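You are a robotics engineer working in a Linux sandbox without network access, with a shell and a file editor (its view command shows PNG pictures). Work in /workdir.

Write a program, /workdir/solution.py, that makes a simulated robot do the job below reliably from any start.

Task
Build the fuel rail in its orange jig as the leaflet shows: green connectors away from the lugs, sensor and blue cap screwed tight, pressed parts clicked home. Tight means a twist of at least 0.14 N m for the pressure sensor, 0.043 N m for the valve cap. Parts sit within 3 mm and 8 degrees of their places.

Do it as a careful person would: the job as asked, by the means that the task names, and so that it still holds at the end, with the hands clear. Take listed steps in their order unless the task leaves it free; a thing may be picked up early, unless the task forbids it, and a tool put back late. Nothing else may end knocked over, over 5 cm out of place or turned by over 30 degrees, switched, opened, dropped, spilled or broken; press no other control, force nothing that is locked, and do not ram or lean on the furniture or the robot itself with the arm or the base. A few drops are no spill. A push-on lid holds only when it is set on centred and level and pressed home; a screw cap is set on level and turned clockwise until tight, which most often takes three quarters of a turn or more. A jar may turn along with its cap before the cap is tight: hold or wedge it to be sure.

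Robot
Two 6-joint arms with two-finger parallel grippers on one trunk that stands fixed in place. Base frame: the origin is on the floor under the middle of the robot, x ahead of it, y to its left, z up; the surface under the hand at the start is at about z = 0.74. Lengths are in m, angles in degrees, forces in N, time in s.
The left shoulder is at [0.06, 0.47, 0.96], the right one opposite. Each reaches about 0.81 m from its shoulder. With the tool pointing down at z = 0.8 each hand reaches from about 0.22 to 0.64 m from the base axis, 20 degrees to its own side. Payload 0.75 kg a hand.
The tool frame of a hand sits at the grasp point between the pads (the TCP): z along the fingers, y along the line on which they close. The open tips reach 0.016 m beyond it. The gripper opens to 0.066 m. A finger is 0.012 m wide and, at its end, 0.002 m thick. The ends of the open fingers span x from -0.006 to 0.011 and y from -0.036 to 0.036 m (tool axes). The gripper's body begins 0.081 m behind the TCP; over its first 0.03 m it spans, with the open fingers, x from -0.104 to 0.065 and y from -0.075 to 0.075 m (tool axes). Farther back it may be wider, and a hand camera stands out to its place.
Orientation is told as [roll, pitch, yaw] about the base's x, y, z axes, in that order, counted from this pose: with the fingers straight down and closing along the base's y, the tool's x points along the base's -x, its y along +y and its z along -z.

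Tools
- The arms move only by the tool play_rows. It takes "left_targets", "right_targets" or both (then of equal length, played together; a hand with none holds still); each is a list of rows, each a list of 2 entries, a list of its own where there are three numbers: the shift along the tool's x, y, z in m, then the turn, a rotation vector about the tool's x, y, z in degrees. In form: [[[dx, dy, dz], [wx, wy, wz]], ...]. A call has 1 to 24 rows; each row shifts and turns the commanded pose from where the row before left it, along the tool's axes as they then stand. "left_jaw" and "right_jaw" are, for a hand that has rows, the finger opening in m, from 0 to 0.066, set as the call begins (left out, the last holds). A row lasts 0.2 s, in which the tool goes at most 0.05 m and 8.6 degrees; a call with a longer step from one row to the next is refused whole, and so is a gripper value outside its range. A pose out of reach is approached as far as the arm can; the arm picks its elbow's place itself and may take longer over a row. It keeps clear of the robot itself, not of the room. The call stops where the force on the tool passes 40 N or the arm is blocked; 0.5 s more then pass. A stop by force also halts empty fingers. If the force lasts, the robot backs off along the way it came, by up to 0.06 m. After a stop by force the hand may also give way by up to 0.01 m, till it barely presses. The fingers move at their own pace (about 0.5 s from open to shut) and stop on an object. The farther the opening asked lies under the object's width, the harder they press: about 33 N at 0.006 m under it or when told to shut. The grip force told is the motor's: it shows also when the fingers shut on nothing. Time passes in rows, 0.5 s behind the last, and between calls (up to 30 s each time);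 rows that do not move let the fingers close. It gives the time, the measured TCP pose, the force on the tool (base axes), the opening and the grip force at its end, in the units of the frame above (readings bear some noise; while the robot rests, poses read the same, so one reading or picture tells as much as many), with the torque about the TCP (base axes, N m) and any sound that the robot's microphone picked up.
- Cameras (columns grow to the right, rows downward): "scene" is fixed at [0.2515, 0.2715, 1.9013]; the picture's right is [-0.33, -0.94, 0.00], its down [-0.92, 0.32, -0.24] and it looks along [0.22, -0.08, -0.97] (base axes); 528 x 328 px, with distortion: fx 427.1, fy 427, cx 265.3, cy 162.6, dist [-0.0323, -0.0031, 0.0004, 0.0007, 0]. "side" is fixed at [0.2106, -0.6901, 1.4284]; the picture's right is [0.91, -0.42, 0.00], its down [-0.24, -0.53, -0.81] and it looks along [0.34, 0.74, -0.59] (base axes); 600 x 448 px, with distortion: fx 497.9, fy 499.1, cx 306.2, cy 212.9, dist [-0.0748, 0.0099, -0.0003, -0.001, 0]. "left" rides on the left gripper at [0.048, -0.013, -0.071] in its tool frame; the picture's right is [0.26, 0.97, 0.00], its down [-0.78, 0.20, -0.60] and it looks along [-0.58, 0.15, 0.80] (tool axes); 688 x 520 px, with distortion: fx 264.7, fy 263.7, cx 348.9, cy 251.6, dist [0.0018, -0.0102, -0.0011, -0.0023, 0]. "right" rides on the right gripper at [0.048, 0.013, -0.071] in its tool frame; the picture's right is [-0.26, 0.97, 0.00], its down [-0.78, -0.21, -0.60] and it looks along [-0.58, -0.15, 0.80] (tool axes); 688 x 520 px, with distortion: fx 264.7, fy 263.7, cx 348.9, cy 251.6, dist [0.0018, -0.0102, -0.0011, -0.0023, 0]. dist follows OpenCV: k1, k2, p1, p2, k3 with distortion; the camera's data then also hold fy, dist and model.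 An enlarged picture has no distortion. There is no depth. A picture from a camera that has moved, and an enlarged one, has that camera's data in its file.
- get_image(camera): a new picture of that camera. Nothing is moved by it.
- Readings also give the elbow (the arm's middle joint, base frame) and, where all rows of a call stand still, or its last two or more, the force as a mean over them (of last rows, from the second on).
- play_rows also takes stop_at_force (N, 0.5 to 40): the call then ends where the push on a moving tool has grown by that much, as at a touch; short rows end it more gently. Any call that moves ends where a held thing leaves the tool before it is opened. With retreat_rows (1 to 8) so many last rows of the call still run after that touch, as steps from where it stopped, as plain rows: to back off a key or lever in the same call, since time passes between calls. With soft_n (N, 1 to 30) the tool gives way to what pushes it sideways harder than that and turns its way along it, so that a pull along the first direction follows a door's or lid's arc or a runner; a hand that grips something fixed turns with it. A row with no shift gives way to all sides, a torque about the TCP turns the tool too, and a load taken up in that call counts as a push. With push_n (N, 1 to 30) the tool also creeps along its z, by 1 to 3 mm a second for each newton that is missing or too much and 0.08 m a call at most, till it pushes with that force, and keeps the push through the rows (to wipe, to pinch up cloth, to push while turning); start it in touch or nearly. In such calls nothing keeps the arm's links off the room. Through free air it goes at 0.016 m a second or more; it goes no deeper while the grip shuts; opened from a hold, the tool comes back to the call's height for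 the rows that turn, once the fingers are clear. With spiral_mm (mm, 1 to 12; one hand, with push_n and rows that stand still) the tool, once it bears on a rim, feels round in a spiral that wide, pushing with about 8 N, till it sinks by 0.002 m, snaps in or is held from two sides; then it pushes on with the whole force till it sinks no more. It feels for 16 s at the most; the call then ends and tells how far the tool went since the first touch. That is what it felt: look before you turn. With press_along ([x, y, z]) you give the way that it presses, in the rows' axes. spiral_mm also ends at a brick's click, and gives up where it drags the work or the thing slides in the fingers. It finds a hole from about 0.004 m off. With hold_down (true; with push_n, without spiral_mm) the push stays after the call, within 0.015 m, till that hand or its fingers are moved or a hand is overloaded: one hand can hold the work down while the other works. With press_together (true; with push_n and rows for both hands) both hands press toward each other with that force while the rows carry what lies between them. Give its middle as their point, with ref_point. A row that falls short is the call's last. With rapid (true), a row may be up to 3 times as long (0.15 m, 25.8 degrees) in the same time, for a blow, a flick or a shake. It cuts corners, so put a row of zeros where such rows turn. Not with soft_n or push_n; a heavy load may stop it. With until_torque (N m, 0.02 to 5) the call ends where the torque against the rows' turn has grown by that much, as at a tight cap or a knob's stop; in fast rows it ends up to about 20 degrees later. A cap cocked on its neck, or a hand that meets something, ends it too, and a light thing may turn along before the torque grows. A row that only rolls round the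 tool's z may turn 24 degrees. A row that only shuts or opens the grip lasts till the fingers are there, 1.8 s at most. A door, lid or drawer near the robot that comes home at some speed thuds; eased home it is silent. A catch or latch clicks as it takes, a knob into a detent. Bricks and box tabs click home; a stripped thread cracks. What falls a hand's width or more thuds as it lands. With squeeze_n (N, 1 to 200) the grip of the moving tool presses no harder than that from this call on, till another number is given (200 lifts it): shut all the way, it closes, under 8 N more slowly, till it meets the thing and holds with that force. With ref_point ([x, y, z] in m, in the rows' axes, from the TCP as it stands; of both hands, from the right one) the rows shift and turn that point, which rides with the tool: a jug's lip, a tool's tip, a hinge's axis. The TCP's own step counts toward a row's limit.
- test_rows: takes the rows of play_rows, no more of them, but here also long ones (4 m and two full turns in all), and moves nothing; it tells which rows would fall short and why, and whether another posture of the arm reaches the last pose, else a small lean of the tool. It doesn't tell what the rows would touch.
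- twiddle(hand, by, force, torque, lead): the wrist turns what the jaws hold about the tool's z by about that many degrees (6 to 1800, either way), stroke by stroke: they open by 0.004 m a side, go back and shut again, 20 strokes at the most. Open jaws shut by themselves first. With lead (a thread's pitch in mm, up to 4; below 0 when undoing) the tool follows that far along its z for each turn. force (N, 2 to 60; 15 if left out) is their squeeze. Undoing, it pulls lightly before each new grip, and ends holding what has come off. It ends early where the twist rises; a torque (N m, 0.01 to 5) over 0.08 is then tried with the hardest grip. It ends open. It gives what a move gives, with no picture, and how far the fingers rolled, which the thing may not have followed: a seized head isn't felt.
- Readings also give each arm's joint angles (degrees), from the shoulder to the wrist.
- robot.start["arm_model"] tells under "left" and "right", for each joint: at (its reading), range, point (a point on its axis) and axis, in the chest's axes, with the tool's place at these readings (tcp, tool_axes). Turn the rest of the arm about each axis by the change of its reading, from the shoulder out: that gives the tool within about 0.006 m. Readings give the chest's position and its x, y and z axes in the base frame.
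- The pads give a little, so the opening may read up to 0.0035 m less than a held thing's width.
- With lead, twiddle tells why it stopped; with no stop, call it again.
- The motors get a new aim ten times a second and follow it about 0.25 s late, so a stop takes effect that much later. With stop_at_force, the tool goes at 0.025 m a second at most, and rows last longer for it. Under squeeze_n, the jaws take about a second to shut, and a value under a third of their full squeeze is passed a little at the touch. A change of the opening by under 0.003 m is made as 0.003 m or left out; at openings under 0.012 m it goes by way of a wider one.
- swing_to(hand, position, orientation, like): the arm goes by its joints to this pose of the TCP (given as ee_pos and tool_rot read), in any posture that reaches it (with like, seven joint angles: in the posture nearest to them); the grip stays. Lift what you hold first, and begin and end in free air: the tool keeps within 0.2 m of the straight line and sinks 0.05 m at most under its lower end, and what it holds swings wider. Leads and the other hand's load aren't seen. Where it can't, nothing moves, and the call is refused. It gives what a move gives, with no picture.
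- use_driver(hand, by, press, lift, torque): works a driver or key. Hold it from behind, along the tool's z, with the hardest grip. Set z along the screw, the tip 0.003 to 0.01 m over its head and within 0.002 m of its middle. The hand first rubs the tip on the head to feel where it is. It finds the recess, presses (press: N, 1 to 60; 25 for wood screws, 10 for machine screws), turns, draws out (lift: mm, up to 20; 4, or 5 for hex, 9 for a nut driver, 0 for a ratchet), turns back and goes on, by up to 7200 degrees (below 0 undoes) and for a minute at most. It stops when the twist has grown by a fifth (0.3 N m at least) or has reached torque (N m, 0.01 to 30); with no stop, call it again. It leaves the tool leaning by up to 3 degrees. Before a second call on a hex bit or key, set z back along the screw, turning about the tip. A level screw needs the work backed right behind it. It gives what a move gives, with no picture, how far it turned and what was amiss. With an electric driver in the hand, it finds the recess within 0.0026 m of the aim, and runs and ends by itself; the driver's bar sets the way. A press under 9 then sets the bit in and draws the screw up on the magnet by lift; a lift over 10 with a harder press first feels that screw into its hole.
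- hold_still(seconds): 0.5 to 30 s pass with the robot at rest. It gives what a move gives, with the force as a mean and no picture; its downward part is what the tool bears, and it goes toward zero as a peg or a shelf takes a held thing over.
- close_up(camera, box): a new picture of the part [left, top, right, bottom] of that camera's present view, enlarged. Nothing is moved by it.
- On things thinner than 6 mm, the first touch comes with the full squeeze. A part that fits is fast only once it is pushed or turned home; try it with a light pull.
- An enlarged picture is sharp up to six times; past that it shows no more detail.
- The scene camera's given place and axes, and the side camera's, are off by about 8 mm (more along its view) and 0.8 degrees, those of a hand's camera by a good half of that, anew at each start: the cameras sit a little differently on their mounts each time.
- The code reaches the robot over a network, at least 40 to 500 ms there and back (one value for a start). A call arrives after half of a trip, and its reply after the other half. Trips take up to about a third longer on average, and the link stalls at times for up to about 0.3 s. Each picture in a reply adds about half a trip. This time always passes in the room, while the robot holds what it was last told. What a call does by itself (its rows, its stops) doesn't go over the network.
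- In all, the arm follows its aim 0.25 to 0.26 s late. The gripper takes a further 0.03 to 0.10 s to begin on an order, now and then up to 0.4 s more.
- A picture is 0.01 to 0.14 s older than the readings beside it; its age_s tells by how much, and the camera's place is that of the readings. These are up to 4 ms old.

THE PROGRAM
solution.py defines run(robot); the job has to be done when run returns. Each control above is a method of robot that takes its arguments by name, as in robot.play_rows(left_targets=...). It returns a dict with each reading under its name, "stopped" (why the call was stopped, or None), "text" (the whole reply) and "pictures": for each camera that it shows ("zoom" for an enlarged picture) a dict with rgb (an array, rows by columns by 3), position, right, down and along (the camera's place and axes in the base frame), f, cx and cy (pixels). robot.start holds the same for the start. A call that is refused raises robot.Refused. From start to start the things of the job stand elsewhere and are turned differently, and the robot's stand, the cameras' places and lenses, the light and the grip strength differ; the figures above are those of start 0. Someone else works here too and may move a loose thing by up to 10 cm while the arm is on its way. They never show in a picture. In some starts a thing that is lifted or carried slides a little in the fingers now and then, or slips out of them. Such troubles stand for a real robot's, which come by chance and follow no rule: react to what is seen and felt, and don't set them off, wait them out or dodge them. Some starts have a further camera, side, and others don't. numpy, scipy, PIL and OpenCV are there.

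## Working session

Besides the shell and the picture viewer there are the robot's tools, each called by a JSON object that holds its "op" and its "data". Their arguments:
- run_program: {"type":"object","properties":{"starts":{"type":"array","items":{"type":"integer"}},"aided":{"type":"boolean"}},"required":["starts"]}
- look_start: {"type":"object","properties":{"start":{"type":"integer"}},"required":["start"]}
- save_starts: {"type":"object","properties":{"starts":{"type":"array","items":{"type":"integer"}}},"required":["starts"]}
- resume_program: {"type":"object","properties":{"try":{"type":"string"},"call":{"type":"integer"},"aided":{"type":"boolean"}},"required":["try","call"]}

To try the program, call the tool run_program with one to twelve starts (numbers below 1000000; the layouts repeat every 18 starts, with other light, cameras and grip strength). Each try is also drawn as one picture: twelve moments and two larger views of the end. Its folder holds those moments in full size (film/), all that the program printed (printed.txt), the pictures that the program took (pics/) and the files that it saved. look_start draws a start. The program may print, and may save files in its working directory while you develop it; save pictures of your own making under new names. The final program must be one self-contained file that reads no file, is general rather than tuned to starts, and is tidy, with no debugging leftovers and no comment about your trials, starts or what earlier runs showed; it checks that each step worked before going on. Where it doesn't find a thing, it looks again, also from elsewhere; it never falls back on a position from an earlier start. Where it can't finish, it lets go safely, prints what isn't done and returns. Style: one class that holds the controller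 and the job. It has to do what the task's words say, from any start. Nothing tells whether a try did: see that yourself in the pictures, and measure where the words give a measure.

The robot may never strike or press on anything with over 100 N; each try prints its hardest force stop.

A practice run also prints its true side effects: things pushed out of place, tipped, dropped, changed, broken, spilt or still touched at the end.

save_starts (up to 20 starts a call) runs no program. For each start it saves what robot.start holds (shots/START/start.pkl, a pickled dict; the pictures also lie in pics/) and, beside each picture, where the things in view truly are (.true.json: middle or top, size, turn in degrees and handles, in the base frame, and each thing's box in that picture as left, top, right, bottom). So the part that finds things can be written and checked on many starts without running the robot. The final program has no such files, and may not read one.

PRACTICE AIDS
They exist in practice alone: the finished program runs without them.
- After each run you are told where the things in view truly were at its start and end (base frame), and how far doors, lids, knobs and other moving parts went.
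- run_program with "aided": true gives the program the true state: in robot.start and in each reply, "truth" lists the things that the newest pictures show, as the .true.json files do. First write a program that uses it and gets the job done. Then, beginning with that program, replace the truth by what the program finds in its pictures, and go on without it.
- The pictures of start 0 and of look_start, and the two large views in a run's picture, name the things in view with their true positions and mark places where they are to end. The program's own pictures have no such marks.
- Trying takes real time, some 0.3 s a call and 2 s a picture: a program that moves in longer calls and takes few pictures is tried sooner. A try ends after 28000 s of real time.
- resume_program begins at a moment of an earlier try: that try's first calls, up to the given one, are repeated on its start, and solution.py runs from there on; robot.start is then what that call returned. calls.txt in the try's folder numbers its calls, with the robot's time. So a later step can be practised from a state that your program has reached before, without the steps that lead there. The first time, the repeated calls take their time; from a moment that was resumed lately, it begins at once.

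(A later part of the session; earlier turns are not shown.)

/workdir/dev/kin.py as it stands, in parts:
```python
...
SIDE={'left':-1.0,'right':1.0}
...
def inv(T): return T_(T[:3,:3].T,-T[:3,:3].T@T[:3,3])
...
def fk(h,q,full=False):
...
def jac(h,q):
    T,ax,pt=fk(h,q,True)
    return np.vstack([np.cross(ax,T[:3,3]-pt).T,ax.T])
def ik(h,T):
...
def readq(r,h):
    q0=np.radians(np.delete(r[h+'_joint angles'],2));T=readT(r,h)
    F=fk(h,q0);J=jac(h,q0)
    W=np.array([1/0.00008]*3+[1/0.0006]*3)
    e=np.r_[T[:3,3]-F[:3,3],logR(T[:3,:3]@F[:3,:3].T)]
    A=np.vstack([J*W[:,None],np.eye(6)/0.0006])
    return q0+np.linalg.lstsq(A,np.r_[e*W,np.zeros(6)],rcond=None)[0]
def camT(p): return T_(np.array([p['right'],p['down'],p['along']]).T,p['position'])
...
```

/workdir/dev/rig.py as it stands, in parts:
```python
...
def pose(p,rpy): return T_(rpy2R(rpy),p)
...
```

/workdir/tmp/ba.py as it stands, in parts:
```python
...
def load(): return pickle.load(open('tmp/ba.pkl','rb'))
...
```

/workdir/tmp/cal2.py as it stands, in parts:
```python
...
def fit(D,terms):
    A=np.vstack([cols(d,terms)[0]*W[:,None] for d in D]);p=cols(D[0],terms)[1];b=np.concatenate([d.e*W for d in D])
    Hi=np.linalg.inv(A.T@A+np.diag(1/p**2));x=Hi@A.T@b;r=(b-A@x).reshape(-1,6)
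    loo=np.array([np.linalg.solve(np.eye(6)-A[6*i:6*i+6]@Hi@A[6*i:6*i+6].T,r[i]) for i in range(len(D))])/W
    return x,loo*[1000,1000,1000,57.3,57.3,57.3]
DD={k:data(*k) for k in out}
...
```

```bash
cd /workdir && cat > tmp/an5.py <<'EOF'
import sys;sys.path.insert(0,'dev')
from kin import *
import pickle,re
np.set_printoptions(precision=2,suppress=True,linewidth=220)
L=pickle.load(open('runs/008_start0/log.pkl','rb'));h='right';X=[]
for e in L:
    if e['tag']!='k': continue
    r=e['r'];q=readq(r,h);qc=ik(h,e['cmd'][h]);F=np.array(r.get('right_mean force',r['right_wrist_force']));J=jac(h,q)
    print(np.array(r['right_ee_pos'])*1000,'F',F,np.array(r['right_torque']),'dq',np.degrees(q-qc),'tau',J[:3].T@F)
    X.append(np.r_[np.degrees(q-qc),J[:3].T@F])
X=np.array(X)[:14]
for j in range(5): p=np.polyfit(X[:,j],X[:,6+j],1);print(j,p*[57.3,1],np.std(X[:,6+j]-np.polyval(p,X[:,j])))
EOF
python3 tmp/an5.py
```

```text
[ 359.1 -500.1  756.3] F [ 1.47  6.07 15.12] [0.05 0.45 0.14] dq [ 0.51  0.07 -0.09  0.54  0.4  -0.3 ] tau [ 1.86 -4.72 -2.52  0.59 -0.15  0.  ]
[ 358.7 -500.3  756.7] F [12.97 -8.65 18.97] [-0.06  0.36 -0.06] dq [-0.86 -1.04 -0.87 -0.81 -0.91  0.28] tau [-2.19 -8.49 -9.05 -0.73 -2.71 -0.  ]
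[ 358.9 -500.1  756.5] F [-0.22 -7.45 18.89] [-0.03  0.35 -0.07] dq [-0.73 -0.48 -0.19 -0.83  0.05 -0.11] tau [-2.23 -5.78 -2.88 -0.72 -0.06 -0.  ]
[ 359.5 -499.2  756.6] F [-9.78 -7.86 13.88] [-0.13 -0.01  0.03] dq [-0.94  0.11  0.19 -0.92  0.72 -0.11] tau [-2.64 -2.35  2.23 -0.83  1.84 -0.  ]
[ 359.6 -499.5  756.3] F [-4.85 12.29 18.93] [ 0.16 -0.05  0.06] dq [ 1.38 -0.39 -0.17  0.67  0.7   0.36] tau [ 3.54 -4.48  0.13  1.12  1.21  0.  ]
[ 359.4 -499.3  756.8] F [ 5.65 -6.82 16.06] [-0.17  0.09  0.15] dq [-1.05 -0.63 -0.72 -0.36 -0.53 -0.8 ] tau [-1.88 -6.11 -5.17 -0.6  -1.23 -0.  ]
[ 359.5 -499.3  756.6] F [-1.68  4.66 11.77] [ 0.03 -0.34  0.02] dq [ 0.41 -0.05 -0.53 -0.03  0.02  0.32] tau [ 1.35 -3.11 -0.67  0.43  0.44 -0.  ]
[ 359.4 -499.4  756.7] F [ 7.63 -1.42 15.28] [ 0.    0.02 -0.04] dq [-0.3  -0.65 -0.9  -0.49 -0.41  0.29] tau [-0.2  -6.17 -5.73 -0.08 -1.52 -0.  ]
[ 359.6 -499.6  756.5] F [ 0.    3.33 26.05] [ 0.08  0.32 -0.05] dq [ 0.29 -0.75 -0.5   0.25  0.21  0.18] tau [ 1.   -7.78 -3.52  0.31  0.09  0.  ]
[ 359.6 -499.4  756.5] F [-5.96 -4.56 21.75] [-0.11  0.34  0.1 ] dq [-0.78 -0.39  0.01 -0.12  0.7  -0.61] tau [-1.54 -5.43 -0.52 -0.49  1.12  0.  ]
[ 359.6 -499.3  756.5] F [-2.96  3.59 13.22] [0.   0.02 0.06] dq [ 0.23 -0.03 -0.08  0.47  0.35 -0.68] tau [ 0.99 -3.31 -0.33  0.31  0.67 -0.  ]
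[ 359.6 -499.4  756.5] F [-1.61 -0.34 16.53] [0.03 0.3  0.  ] dq [-0.2  -0.21 -0.07  0.16  0.29 -0.28] tau [-0.15 -4.66 -1.6  -0.05  0.33 -0.  ]
[ 359.4 -499.4  756.7] F [  1.66 -10.12  19.85] [-0.11  0.17  0.  ] dq [-1.08 -0.83 -0.59 -1.   -0.08  0.03] tau [-2.98 -6.5  -4.   -0.96 -0.47 -0.  ]
[ 359.4 -499.3  756.6] F [ 5.41 -0.89 14.86] [-0.08  0.27  0.16] dq [-0.11 -0.4  -0.33 -0.16 -0.43 -0.48] tau [-0.11 -5.58 -4.63 -0.04 -1.08  0.  ]
[ 497.  -558.8  755.9] F [-2.74  4.47 19.17] [0.04 0.05 0.03] dq [ 0.54 -0.92 -0.47  0.54  0.61 -0.15] tau [ 1.71 -7.82 -2.69  0.57  0.76 -0.  ]
[ 497.  -558.9  755.8] F [-3.25  5.63 22.84] [0.06 0.36 0.06] dq [ 0.77 -1.1  -0.3   0.63  0.97  0.  ] tau [ 2.17 -9.31 -3.18  0.72  0.91  0.  ]
0 [150.83   0.23] 0.32592439817374436
1 [258.85  -3.49] 0.6314644869953555
2 [408.83  -0.26] 1.528431131836888
3 [57.53  0.06] 0.24362983443779287
4 [132.52  -0.29] 0.34806534842875586
```

```bash
cd /workdir
cat > tmp/o3.py <<'EOF'
import sys;sys.path.insert(0,'dev')
from mod0 import *
import pickle
np.set_printoptions(precision=3,suppress=True,linewidth=220)
L=pickle.load(open('runs/006_start0/log.pkl','rb'))
ims=[e['r']['pictures']['zoom']['rgb'] for e in L if e['tag']=='other' and e['name']=='close_up']
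a=[e for e in L if e['tag']=='other' and e['name']=='get_image'][0]['r']['pictures']['right'];b=[e for e in L if e['tag']=='other' and e['name']=='close_up'][0]['r']['pictures']['zoom']
print({k:v for k,v in a.items() if k!='rgb'});print({k:v for k,v in b.items() if k!='rgb'})
ims+=[[e for e in L if e['tag']=='cal' and e['name']=='get_image'][3]['r']['pictures']['left']['rgb']]
ims=[(255*(i/255)**0.55).astype(np.uint8) for i in ims]
cv2.imwrite('tmp/a.png',np.vstack([np.hstack(ims[:2]),np.hstack(ims[2:4])])[...,::-1])
EOF
python3 tmp/o3.py; python3 - <<'EOF'
import json
for s in range(18):
    seen={}
    import glob
    for f in glob.glob(f'/workdir/shots/{s}/pics/*.true.json'):
        for t in json.load(open(f))['things']: seen[t['name'],tuple(t['centre'])]=t
    print(s,[(k[0].split()[-1][:3],round(k[1][2]*1000-740),t.get('tilt_deg',t.get('tilt'))) for k,t in seen.items() if k[0].split()[-1] in('injector','sensor','damper','bush') or round(k[1][2]*1000-740) not in (5,9,29)])
print(t)
EOF
```

```text
{'position': array([ 0.368, -0.218,  1.048]), 'right': array([-0.967,  0.087,  0.238]), 'down': array([ 0.205, -0.29 ,  0.935]), 'along': array([0.15 , 0.953, 0.262]), 'f': 264.7, 'cx': 348.9, 'cy': 251.6, 'fy': 263.7, 'dist': array([ 0.002, -0.01 , -0.001, -0.002,  0.   ]), 'model': 'radial', 'age_s': 0.088}
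{'position': array([ 0.368, -0.218,  1.048]), 'right': array([-0.967,  0.087,  0.239]), 'down': array([ 0.205, -0.289,  0.935]), 'along': array([0.15 , 0.953, 0.262]), 'f': 462.2, 'cx': 337.1, 'cy': 449.8, 'age_s': 0.078}
0 [('inj', 8, 90), ('inj', 16, 90), ('inj', 8, 90), ('inj', 8, 90), ('sen', 12, 98), ('dam', 16, 0), ('bus', 9, 90)]
1 [('inj', 8, 90), ('inj', 11, 90), ('inj', 8, 90), ('inj', 16, 72), ('sen', 15, 83), ('dam', 16, 0), ('bus', 17, 90)]
2 [('inj', 16, 90), ('inj', 8, 90), ('inj', 8, 90), ('inj', 14, 90), ('sen', 20, 112), ('dam', 16, 90), ('bus', 17, 90)]
3 [('inj', 12, 82), ('inj', 16, 90), ('inj', 11, 90), ('inj', 8, 90), ('sen', 12, 98), ('dam', 16, 0), ('bus', 9, 90)]
4 [('inj', 19, 74), ('inj', 8, 90), ('inj', 8, 90), ('inj', 8, 96), ('sen', 20, 98), ('dam', 16, 0), ('bus', 9, 90)]
5 [('inj', 8, 96), ('inj', 8, 90), ('inj', 8, 90), ('inj', 11, 90), ('sen', 12, 98), ('dam', 24, 0), ('bus', 9, 90)]
6 [('inj', 16, 90), ('inj', 8, 90), ('inj', 8, 90), ('inj', 8, 90), ('sen', 12, 99), ('dam', 16, 0), ('bus', 9, 90)]
7 [('inj', 8, 90), ('inj', 8, 90), ('inj', 8, 90), ('inj', 8, 90), ('sen', 12, 98), ('dam', 16, 180), ('bus', 9, 90)]
8 [('inj', 8, 90), ('inj', 16, 78), ('inj', 8, 90), ('inj', 8, 90), ('sen', 12, 98), ('dam', 16, 0), ('bus', 17, 90)]
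9 [('inj', 8, 90), ('inj', 16, 90), ('inj', 8, 90), ('inj', 8, 90), ('sen', 20, 98), ('dam', 16, 90), ('bus', 9, 90)]
10 [('inj', 8, 90), ('inj', 16, 90), ('inj', 8, 90), ('inj', 13, 90), ('sen', 20, 98), ('dam', 24, 0), ('bus', 9, 90)]
11 [('inj', 16, 90), ('inj', 8, 90), ('inj', 8, 90), ('inj', 14, 78), ('sen', 12, 99), ('dam', 16, 0), ('bus', 9, 90)]
12 [('inj', 8, 90), ('inj', 9, 87), ('inj', 8, 90), ('inj', 13, 90), ('sen', 20, 98), ('dam', 16, 0), ('bus', 9, 90)]
13 [('inj', 10, 101), ('inj', 18, 90), ('inj', 8, 90), ('inj', 8, 90), ('sen', 12, 98), ('dam', 16, 0), ('bus', 9, 90)]
14 [('inj', 8, 90), ('inj', 8, 90), ('inj', 8, 90), ('inj', 16, 90), ('sen', 12, 98), ('dam', 16, 0), ('bus', 9, 90)]
15 [('inj', 16, 90), ('inj', 15, 74), ('inj', 8, 90), ('inj', 15, 90), ('sen', 12, 98), ('dam', 16, 0), ('bus', 17, 89)]
16 [('inj', 8, 90), ('inj', 8, 90), ('inj', 16, 90), ('inj', 8, 90), ('sen', 12, 98), ('dam', 16, 0), ('bus', 9, 90)]
17 [('inj', 11, 101), ('inj', 8, 90), ('inj', 16, 90), ('inj', 8, 90), ('sen', 12, 99), ('dam', 16, 0), ('bus', 9, 90)]
{'name': 'mounting bush', 'centre': [0.473, -0.573, 0.749], 'size': [0.018, 0.018, 0.022], 'yaw': 139.0, 'tilt': 90, 'foot_top_z': [0.74, 0.758]}Traceback (most recent call last):
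  File "/workdir/tmp/o3.py", line 11, in <module>
    cv2.imwrite('tmp/a.png',np.vstack([np.hstack(ims[:2]),np.hstack(ims[2:4])])[...,::-1])
                                                          ~~~~~~~~~^^^^^^^^^^
    return _nx.concatenate(arrs, 1, dtype=dtype, casting=casting)
           ~~~~~~~~~~~~~~~^^^^^^^^^^^^^^^^^^^^^^^^^^^^^^^^^^^^^^^
ValueError: all the input array dimensions except for the concatenation axis must match exactly, but along dimension 0, the array at index 0 has size 516 and the array at index 1 has size 520
```

View /workdir/tmp/a.png

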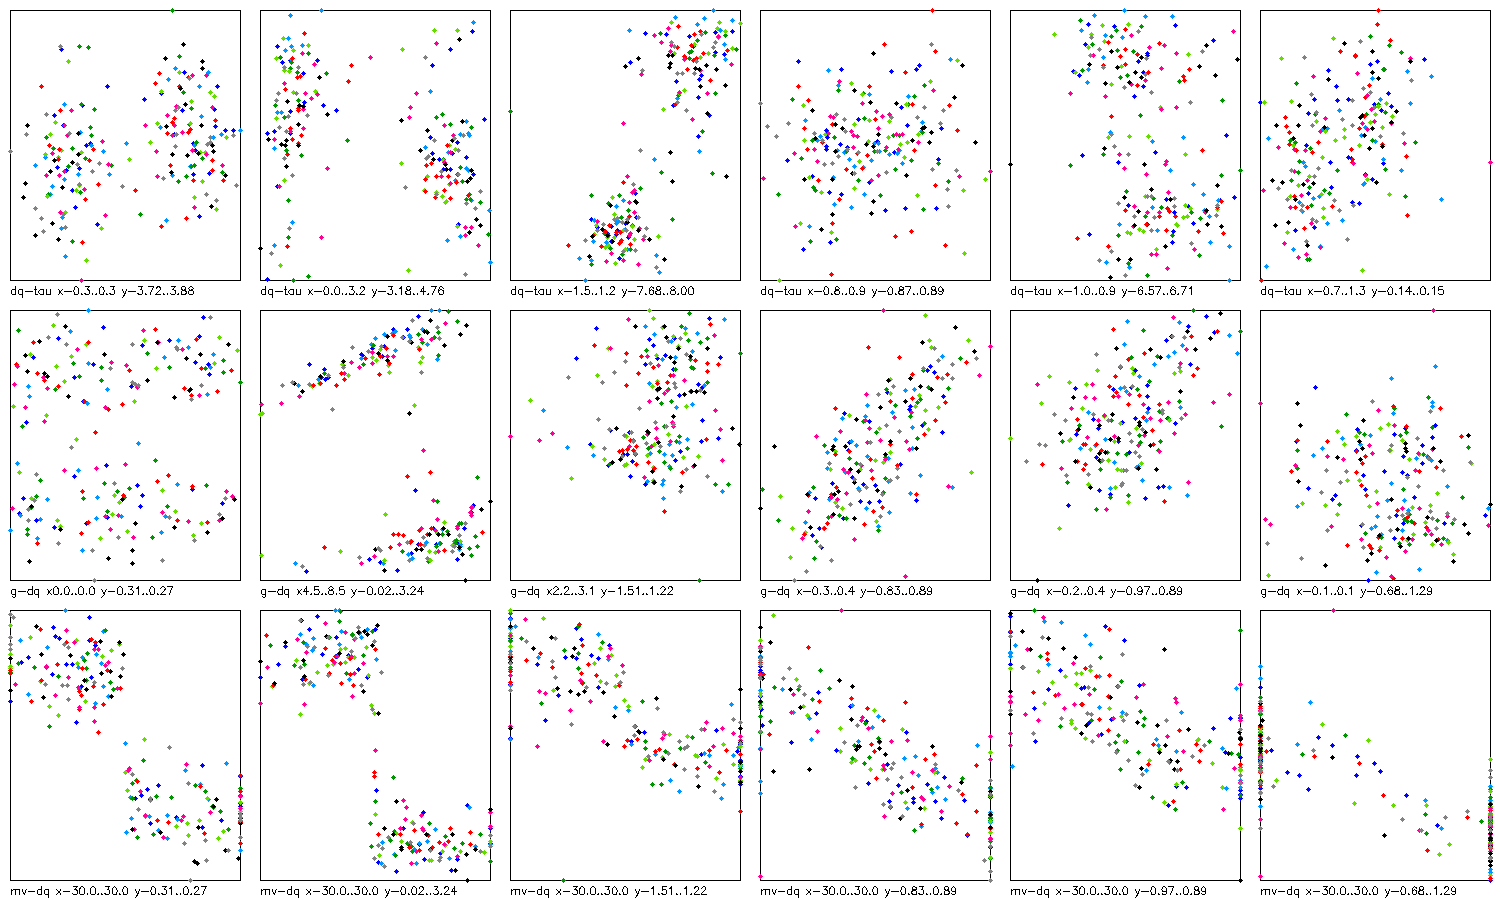

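```bash
cd /workdir && sed -i 's/ims=\[(255\*(i\/255)/ims=[(255*(i[:516]\/255)/' tmp/o3.py && python3 tmp/o3.py >/dev/null
```

```text
(no output)
```

View /workdir/tmp/a.png

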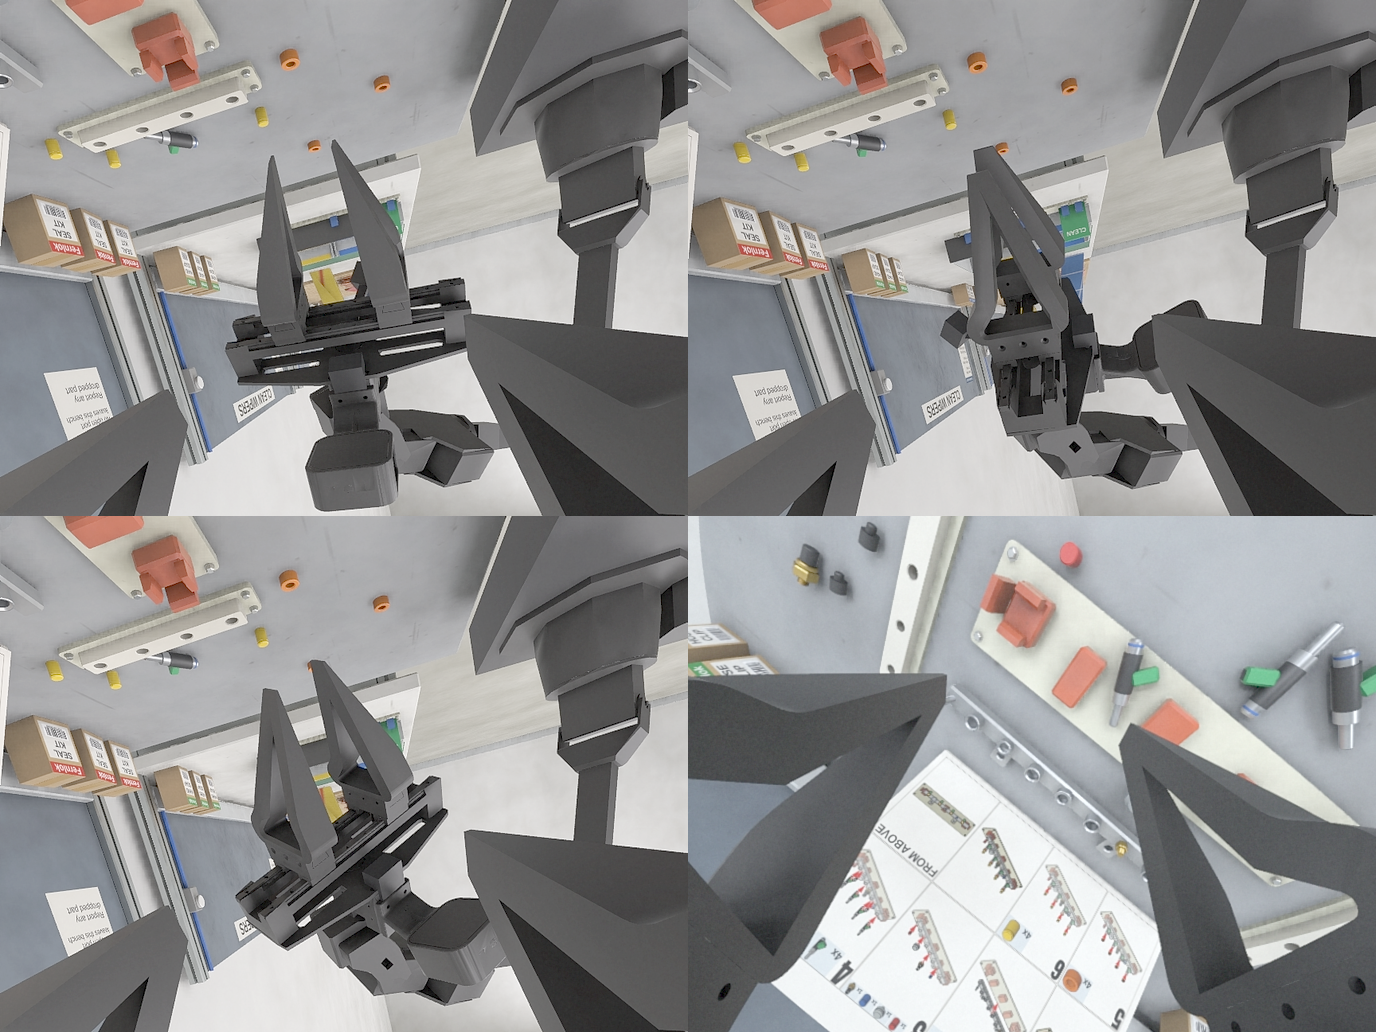

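```bash
mkdir -p /workdir/src && cd /workdir && python3 - <<'EOF'
import pickle,numpy as np
L=pickle.load(open('runs/008_start0/log.pkl','rb'))
c=0
for e in L[:12]:
    print(e['name'],round(e['r']['clock']-c,1),round(e['dt'],2)); c=e['r']['clock']
L=pickle.load(open('runs/006_start3/log.pkl','rb'))
p=[e for e in L if e['name']=='get_image'][3]['r']['pictures']['left'];print(p['position'].tolist(),p['right'].tolist())
import sys;sys.path.insert(0,'dev')
from kin import *
np.set_printoptions(precision=4,suppress=True,linewidth=200)
for s in (0,3,8,12):
    r=pickle.load(open(f'shots/{s}/start.pkl','rb'))
    for h in SIDE:
        X=inv(fk(h,readq(r,h)))@camT(r['pictures'][h]); p=r['pictures'][h];print(s,h,X[:3,3]*1000,X[:3,2],X[:3,0],p['f'],p['cx'],p['cy'],p['rgb'].shape)
print(r.keys())
EOF
python3 - <<'EOF'
import sys;sys.path.insert(0,'/workdir/tmp');import os;os.chdir('/workdir')
from cal2 import *
for k,D in DD.items():
    x,l=fit(D,['off','toolR','toolT','base','flex']);print(k,'off',np.degrees(x[3:9]),'R',np.degrees(x[9:12]),'T',x[12:15]*1000,'base',x[15:18]*1000,np.degrees(x[18:21]),'flex',np.degrees(x[21:]))
EOF
```

```text
swing_to 2.6 2.54
play_rows 1.8 1.71
play_rows 2.6 2.16
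swing_to 1.3 1.45
play_rows 3.1 2.57
play_rows 2.0 2.04
hold_still 4.9 4.95
play_rows 5.7 6.36
hold_still 4.9 5.57
play_rows 5.5 5.96
hold_still 4.9 5.72
play_rows 5.3 5.47
[0.4683, 0.0593, 0.9909] [-0.5439, 0.7308, -0.4123]
0 left [ 48.0358 -13.1161 -71.0635] [-0.5781  0.1524  0.8016] [0.2562 0.9667 0.001 ] 264.7 348.9 251.6 (520, 688, 3)
0 right [ 47.9032  12.3833 -70.4587] [-0.5768 -0.1533  0.8024] [-0.2561  0.9666  0.0006] 264.7 348.9 251.6 (520, 688, 3)
3 left [ 48.3477 -12.0502 -71.3483] [-0.5753  0.1538  0.8033] [ 0.2578  0.9662 -0.0004] 264.7 348.9 251.6 (520, 688, 3)
3 right [ 48.5643  12.6357 -70.5968] [-0.5759 -0.1519  0.8033] [-0.2549  0.9669  0.0002] 264.7 348.9 251.6 (520, 688, 3)
8 left [ 48.5438 -11.8646 -71.8   ] [-0.5772  0.1538  0.802 ] [ 0.2569  0.9664 -0.0004] 264.7 348.9 251.6 (520, 688, 3)
8 right [ 49.7144  13.5793 -69.7397] [-0.5769 -0.1513  0.8027] [-0.256   0.9666 -0.0019] 264.7 348.9 251.6 (520, 688, 3)
12 left [ 47.4804 -12.6862 -71.4871] [-0.5787  0.1514  0.8013] [0.2556 0.9668 0.0018] 264.7 348.9 251.6 (520, 688, 3)
12 right [ 47.7648  12.5083 -70.7441] [-0.5783 -0.1531  0.8014] [-0.2566  0.9665 -0.0006] 264.7 348.9 251.6 (520, 688, 3)
dict_keys(['stopped', 'text', 'clock', 'left_ee_pos', 'left_tool_rot', 'left_wrist_force', 'left_torque', 'left_grip_width', 'left_finger_force', 'left_joint angles', 'left_elbow', 'right_ee_pos', 'right_tool_rot', 'right_wrist_force', 'right_torque', 'right_grip_width', 'right_finger_force', 'right_joint angles', 'right_elbow', 'chest position', 'chest axes', 'pictures', 'arm_model'])
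(0, 'left') off [-0.56  0.06  0.13  2.04  0.37  0.67] R [-0.18 -0.03 -1.72] T [-1.18  0.05 -3.21] base [-3.61  0.04 -1.9 ] [ 0.01 -0.29  0.12] flex [ 0.02 -0.08 -0.41 -0.25]
(0, 'right') off [ 0.77 -0.26 -0.13 -2.16 -1.46  0.29] R [ 0.38 -0.31  0.75] T [-1.23  0.39 -2.82] base [-5.47  0.02 -3.56] [-0.26  0.3  -0.12] flex [ 0.01 -0.15 -0.2  -0.09]
(3, 'left') off [-0.22  0.14 -0.59  0.29 -2.57 -0.34] R [-0.24 -0.19  0.86] T [-0.95 -0.06 -2.33] base [1.68 0.81 0.35] [ 0.17  0.22 -0.04] flex [-0.01  0.04 -0.2  -0.23]
(3, 'right') off [ 0.46  0.58  0.04 -1.39 -1.65 -0.2 ] R [ 0.39 -0.13 -0.5 ] T [-1.16  0.44 -2.8 ] base [ 2.87  0.65 -0.78] [-0.1  -0.57  0.1 ] flex [-0.01 -0.01 -0.2  -0.14]
(8, 'left') off [ 0.32 -0.83  0.17 -0.62 -1.84 -1.39] R [-0.02 -0.21  3.55] T [-1.07  0.03 -3.02] base [-1.56 -2.23 -4.28] [0.28 0.43 0.03] flex [ 0.04 -0.16 -0.45 -0.06]
(8, 'right') off [ 0.09  0.22  0.58 -0.09 -1.05 -0.48] R [ 0.18 -0.06 -1.23] T [-1.17  0.17 -2.55] base [-0.   -2.46 -0.31] [-0.07 -0.59  0.  ] flex [ 0.01 -0.04 -0.28 -0.17]
(12, 'left') off [ 0.96  0.31 -0.5  -1.98 -2.23  1.07] R [-0.3  -0.22 -2.75] T [-1.36 -0.   -2.13] base [-5.09 -0.67  0.22] [0.27 0.17 0.1 ] flex [-0.02  0.04 -0.22 -0.15]
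(12, 'right') off [-2.04  0.82 -0.17  7.65  2.09 -0.51] R [ 0.27 -0.04 -1.3 ] T [-1.17  0.17 -4.67] base [-1.61 -2.62  1.64] [ 0.33 -0.6  -0.12] flex [-0.04  0.03 -0.19 -0.61]
```

```bash
cd /workdir && python3 - <<'EOF'
import pickle,sys;sys.path.insert(0,'dev')
from kin import *
np.set_printoptions(precision=2,suppress=True,linewidth=200)
for s in (0,8):
    L=pickle.load(open(f'runs/006_start{s}/log.pkl','rb'))
    for h in SIDE:
        X=np.array([inv(fk(h,readq(e['last'],h)))@camT(e['r']['pictures'][h]) for e in L if e['name']=='get_image' and e['tag']=='cal' and h in e['r']['pictures']])
        print(s,h,X[:,:3,3].mean(0)*1000,X[:,:3,3].std(0)*1000,np.median(X[:,:3,3],0)*1000,np.degrees(X[:,:3,2].std(0)),X[:,:3,2].mean(0)*100)
        X=np.array([inv(fk(h,readq(e['last'],h)))@camT(e['r']['pictures']['zoom']) for e in L if e['name']=='close_up' and e['tag']=='finger' and e['args']['camera']==h]);print(X[:,:3,3].T*1000)
EOF
```

```text
0 left [ 47.96 -13.   -71.3 ] [0.4  0.37 0.15] [ 47.98 -13.12 -71.29] [0.04 0.05 0.03] [-57.75  15.27  80.2 ]
[[ 47.95  47.92  47.89  48.11  48.09]
 [-13.47 -13.33 -13.25 -13.25 -13.35]
 [-71.24 -71.46 -71.14 -71.1  -71.21]]
0 right [ 48.04  12.59 -70.73] [0.29 0.27 0.17] [ 48.11  12.51 -70.71] [0.02 0.02 0.01] [-57.72 -15.29  80.21]
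[[ 48.    47.72  47.83  47.89  47.89]
 [ 12.41  12.71  12.52  12.45  12.4 ]
 [-70.59 -70.46 -70.73 -70.79 -70.6 ]]
8 left [ 48.16 -12.2  -71.79] [0.57 0.63 0.23] [ 48.2  -11.97 -71.85] [0.02 0.04 0.02] [-57.7   15.3   80.23]
[[ 48.35  48.32  48.22  48.2   48.43]
 [-11.8  -11.64 -11.6  -11.88 -11.77]
 [-71.66 -71.51 -71.59 -71.64 -71.72]]
8 right [ 49.51  13.23 -69.52] [0.39 0.34 0.16] [ 49.58  13.32 -69.53] [0.03 0.04 0.03] [-57.7  -15.31  80.22]
[[ 49.65  49.62  49.66  49.72  49.7 ]
 [ 13.66  13.4   13.35  13.51  13.47]
 [-69.52 -69.4  -69.39 -69.49 -69.54]]
```

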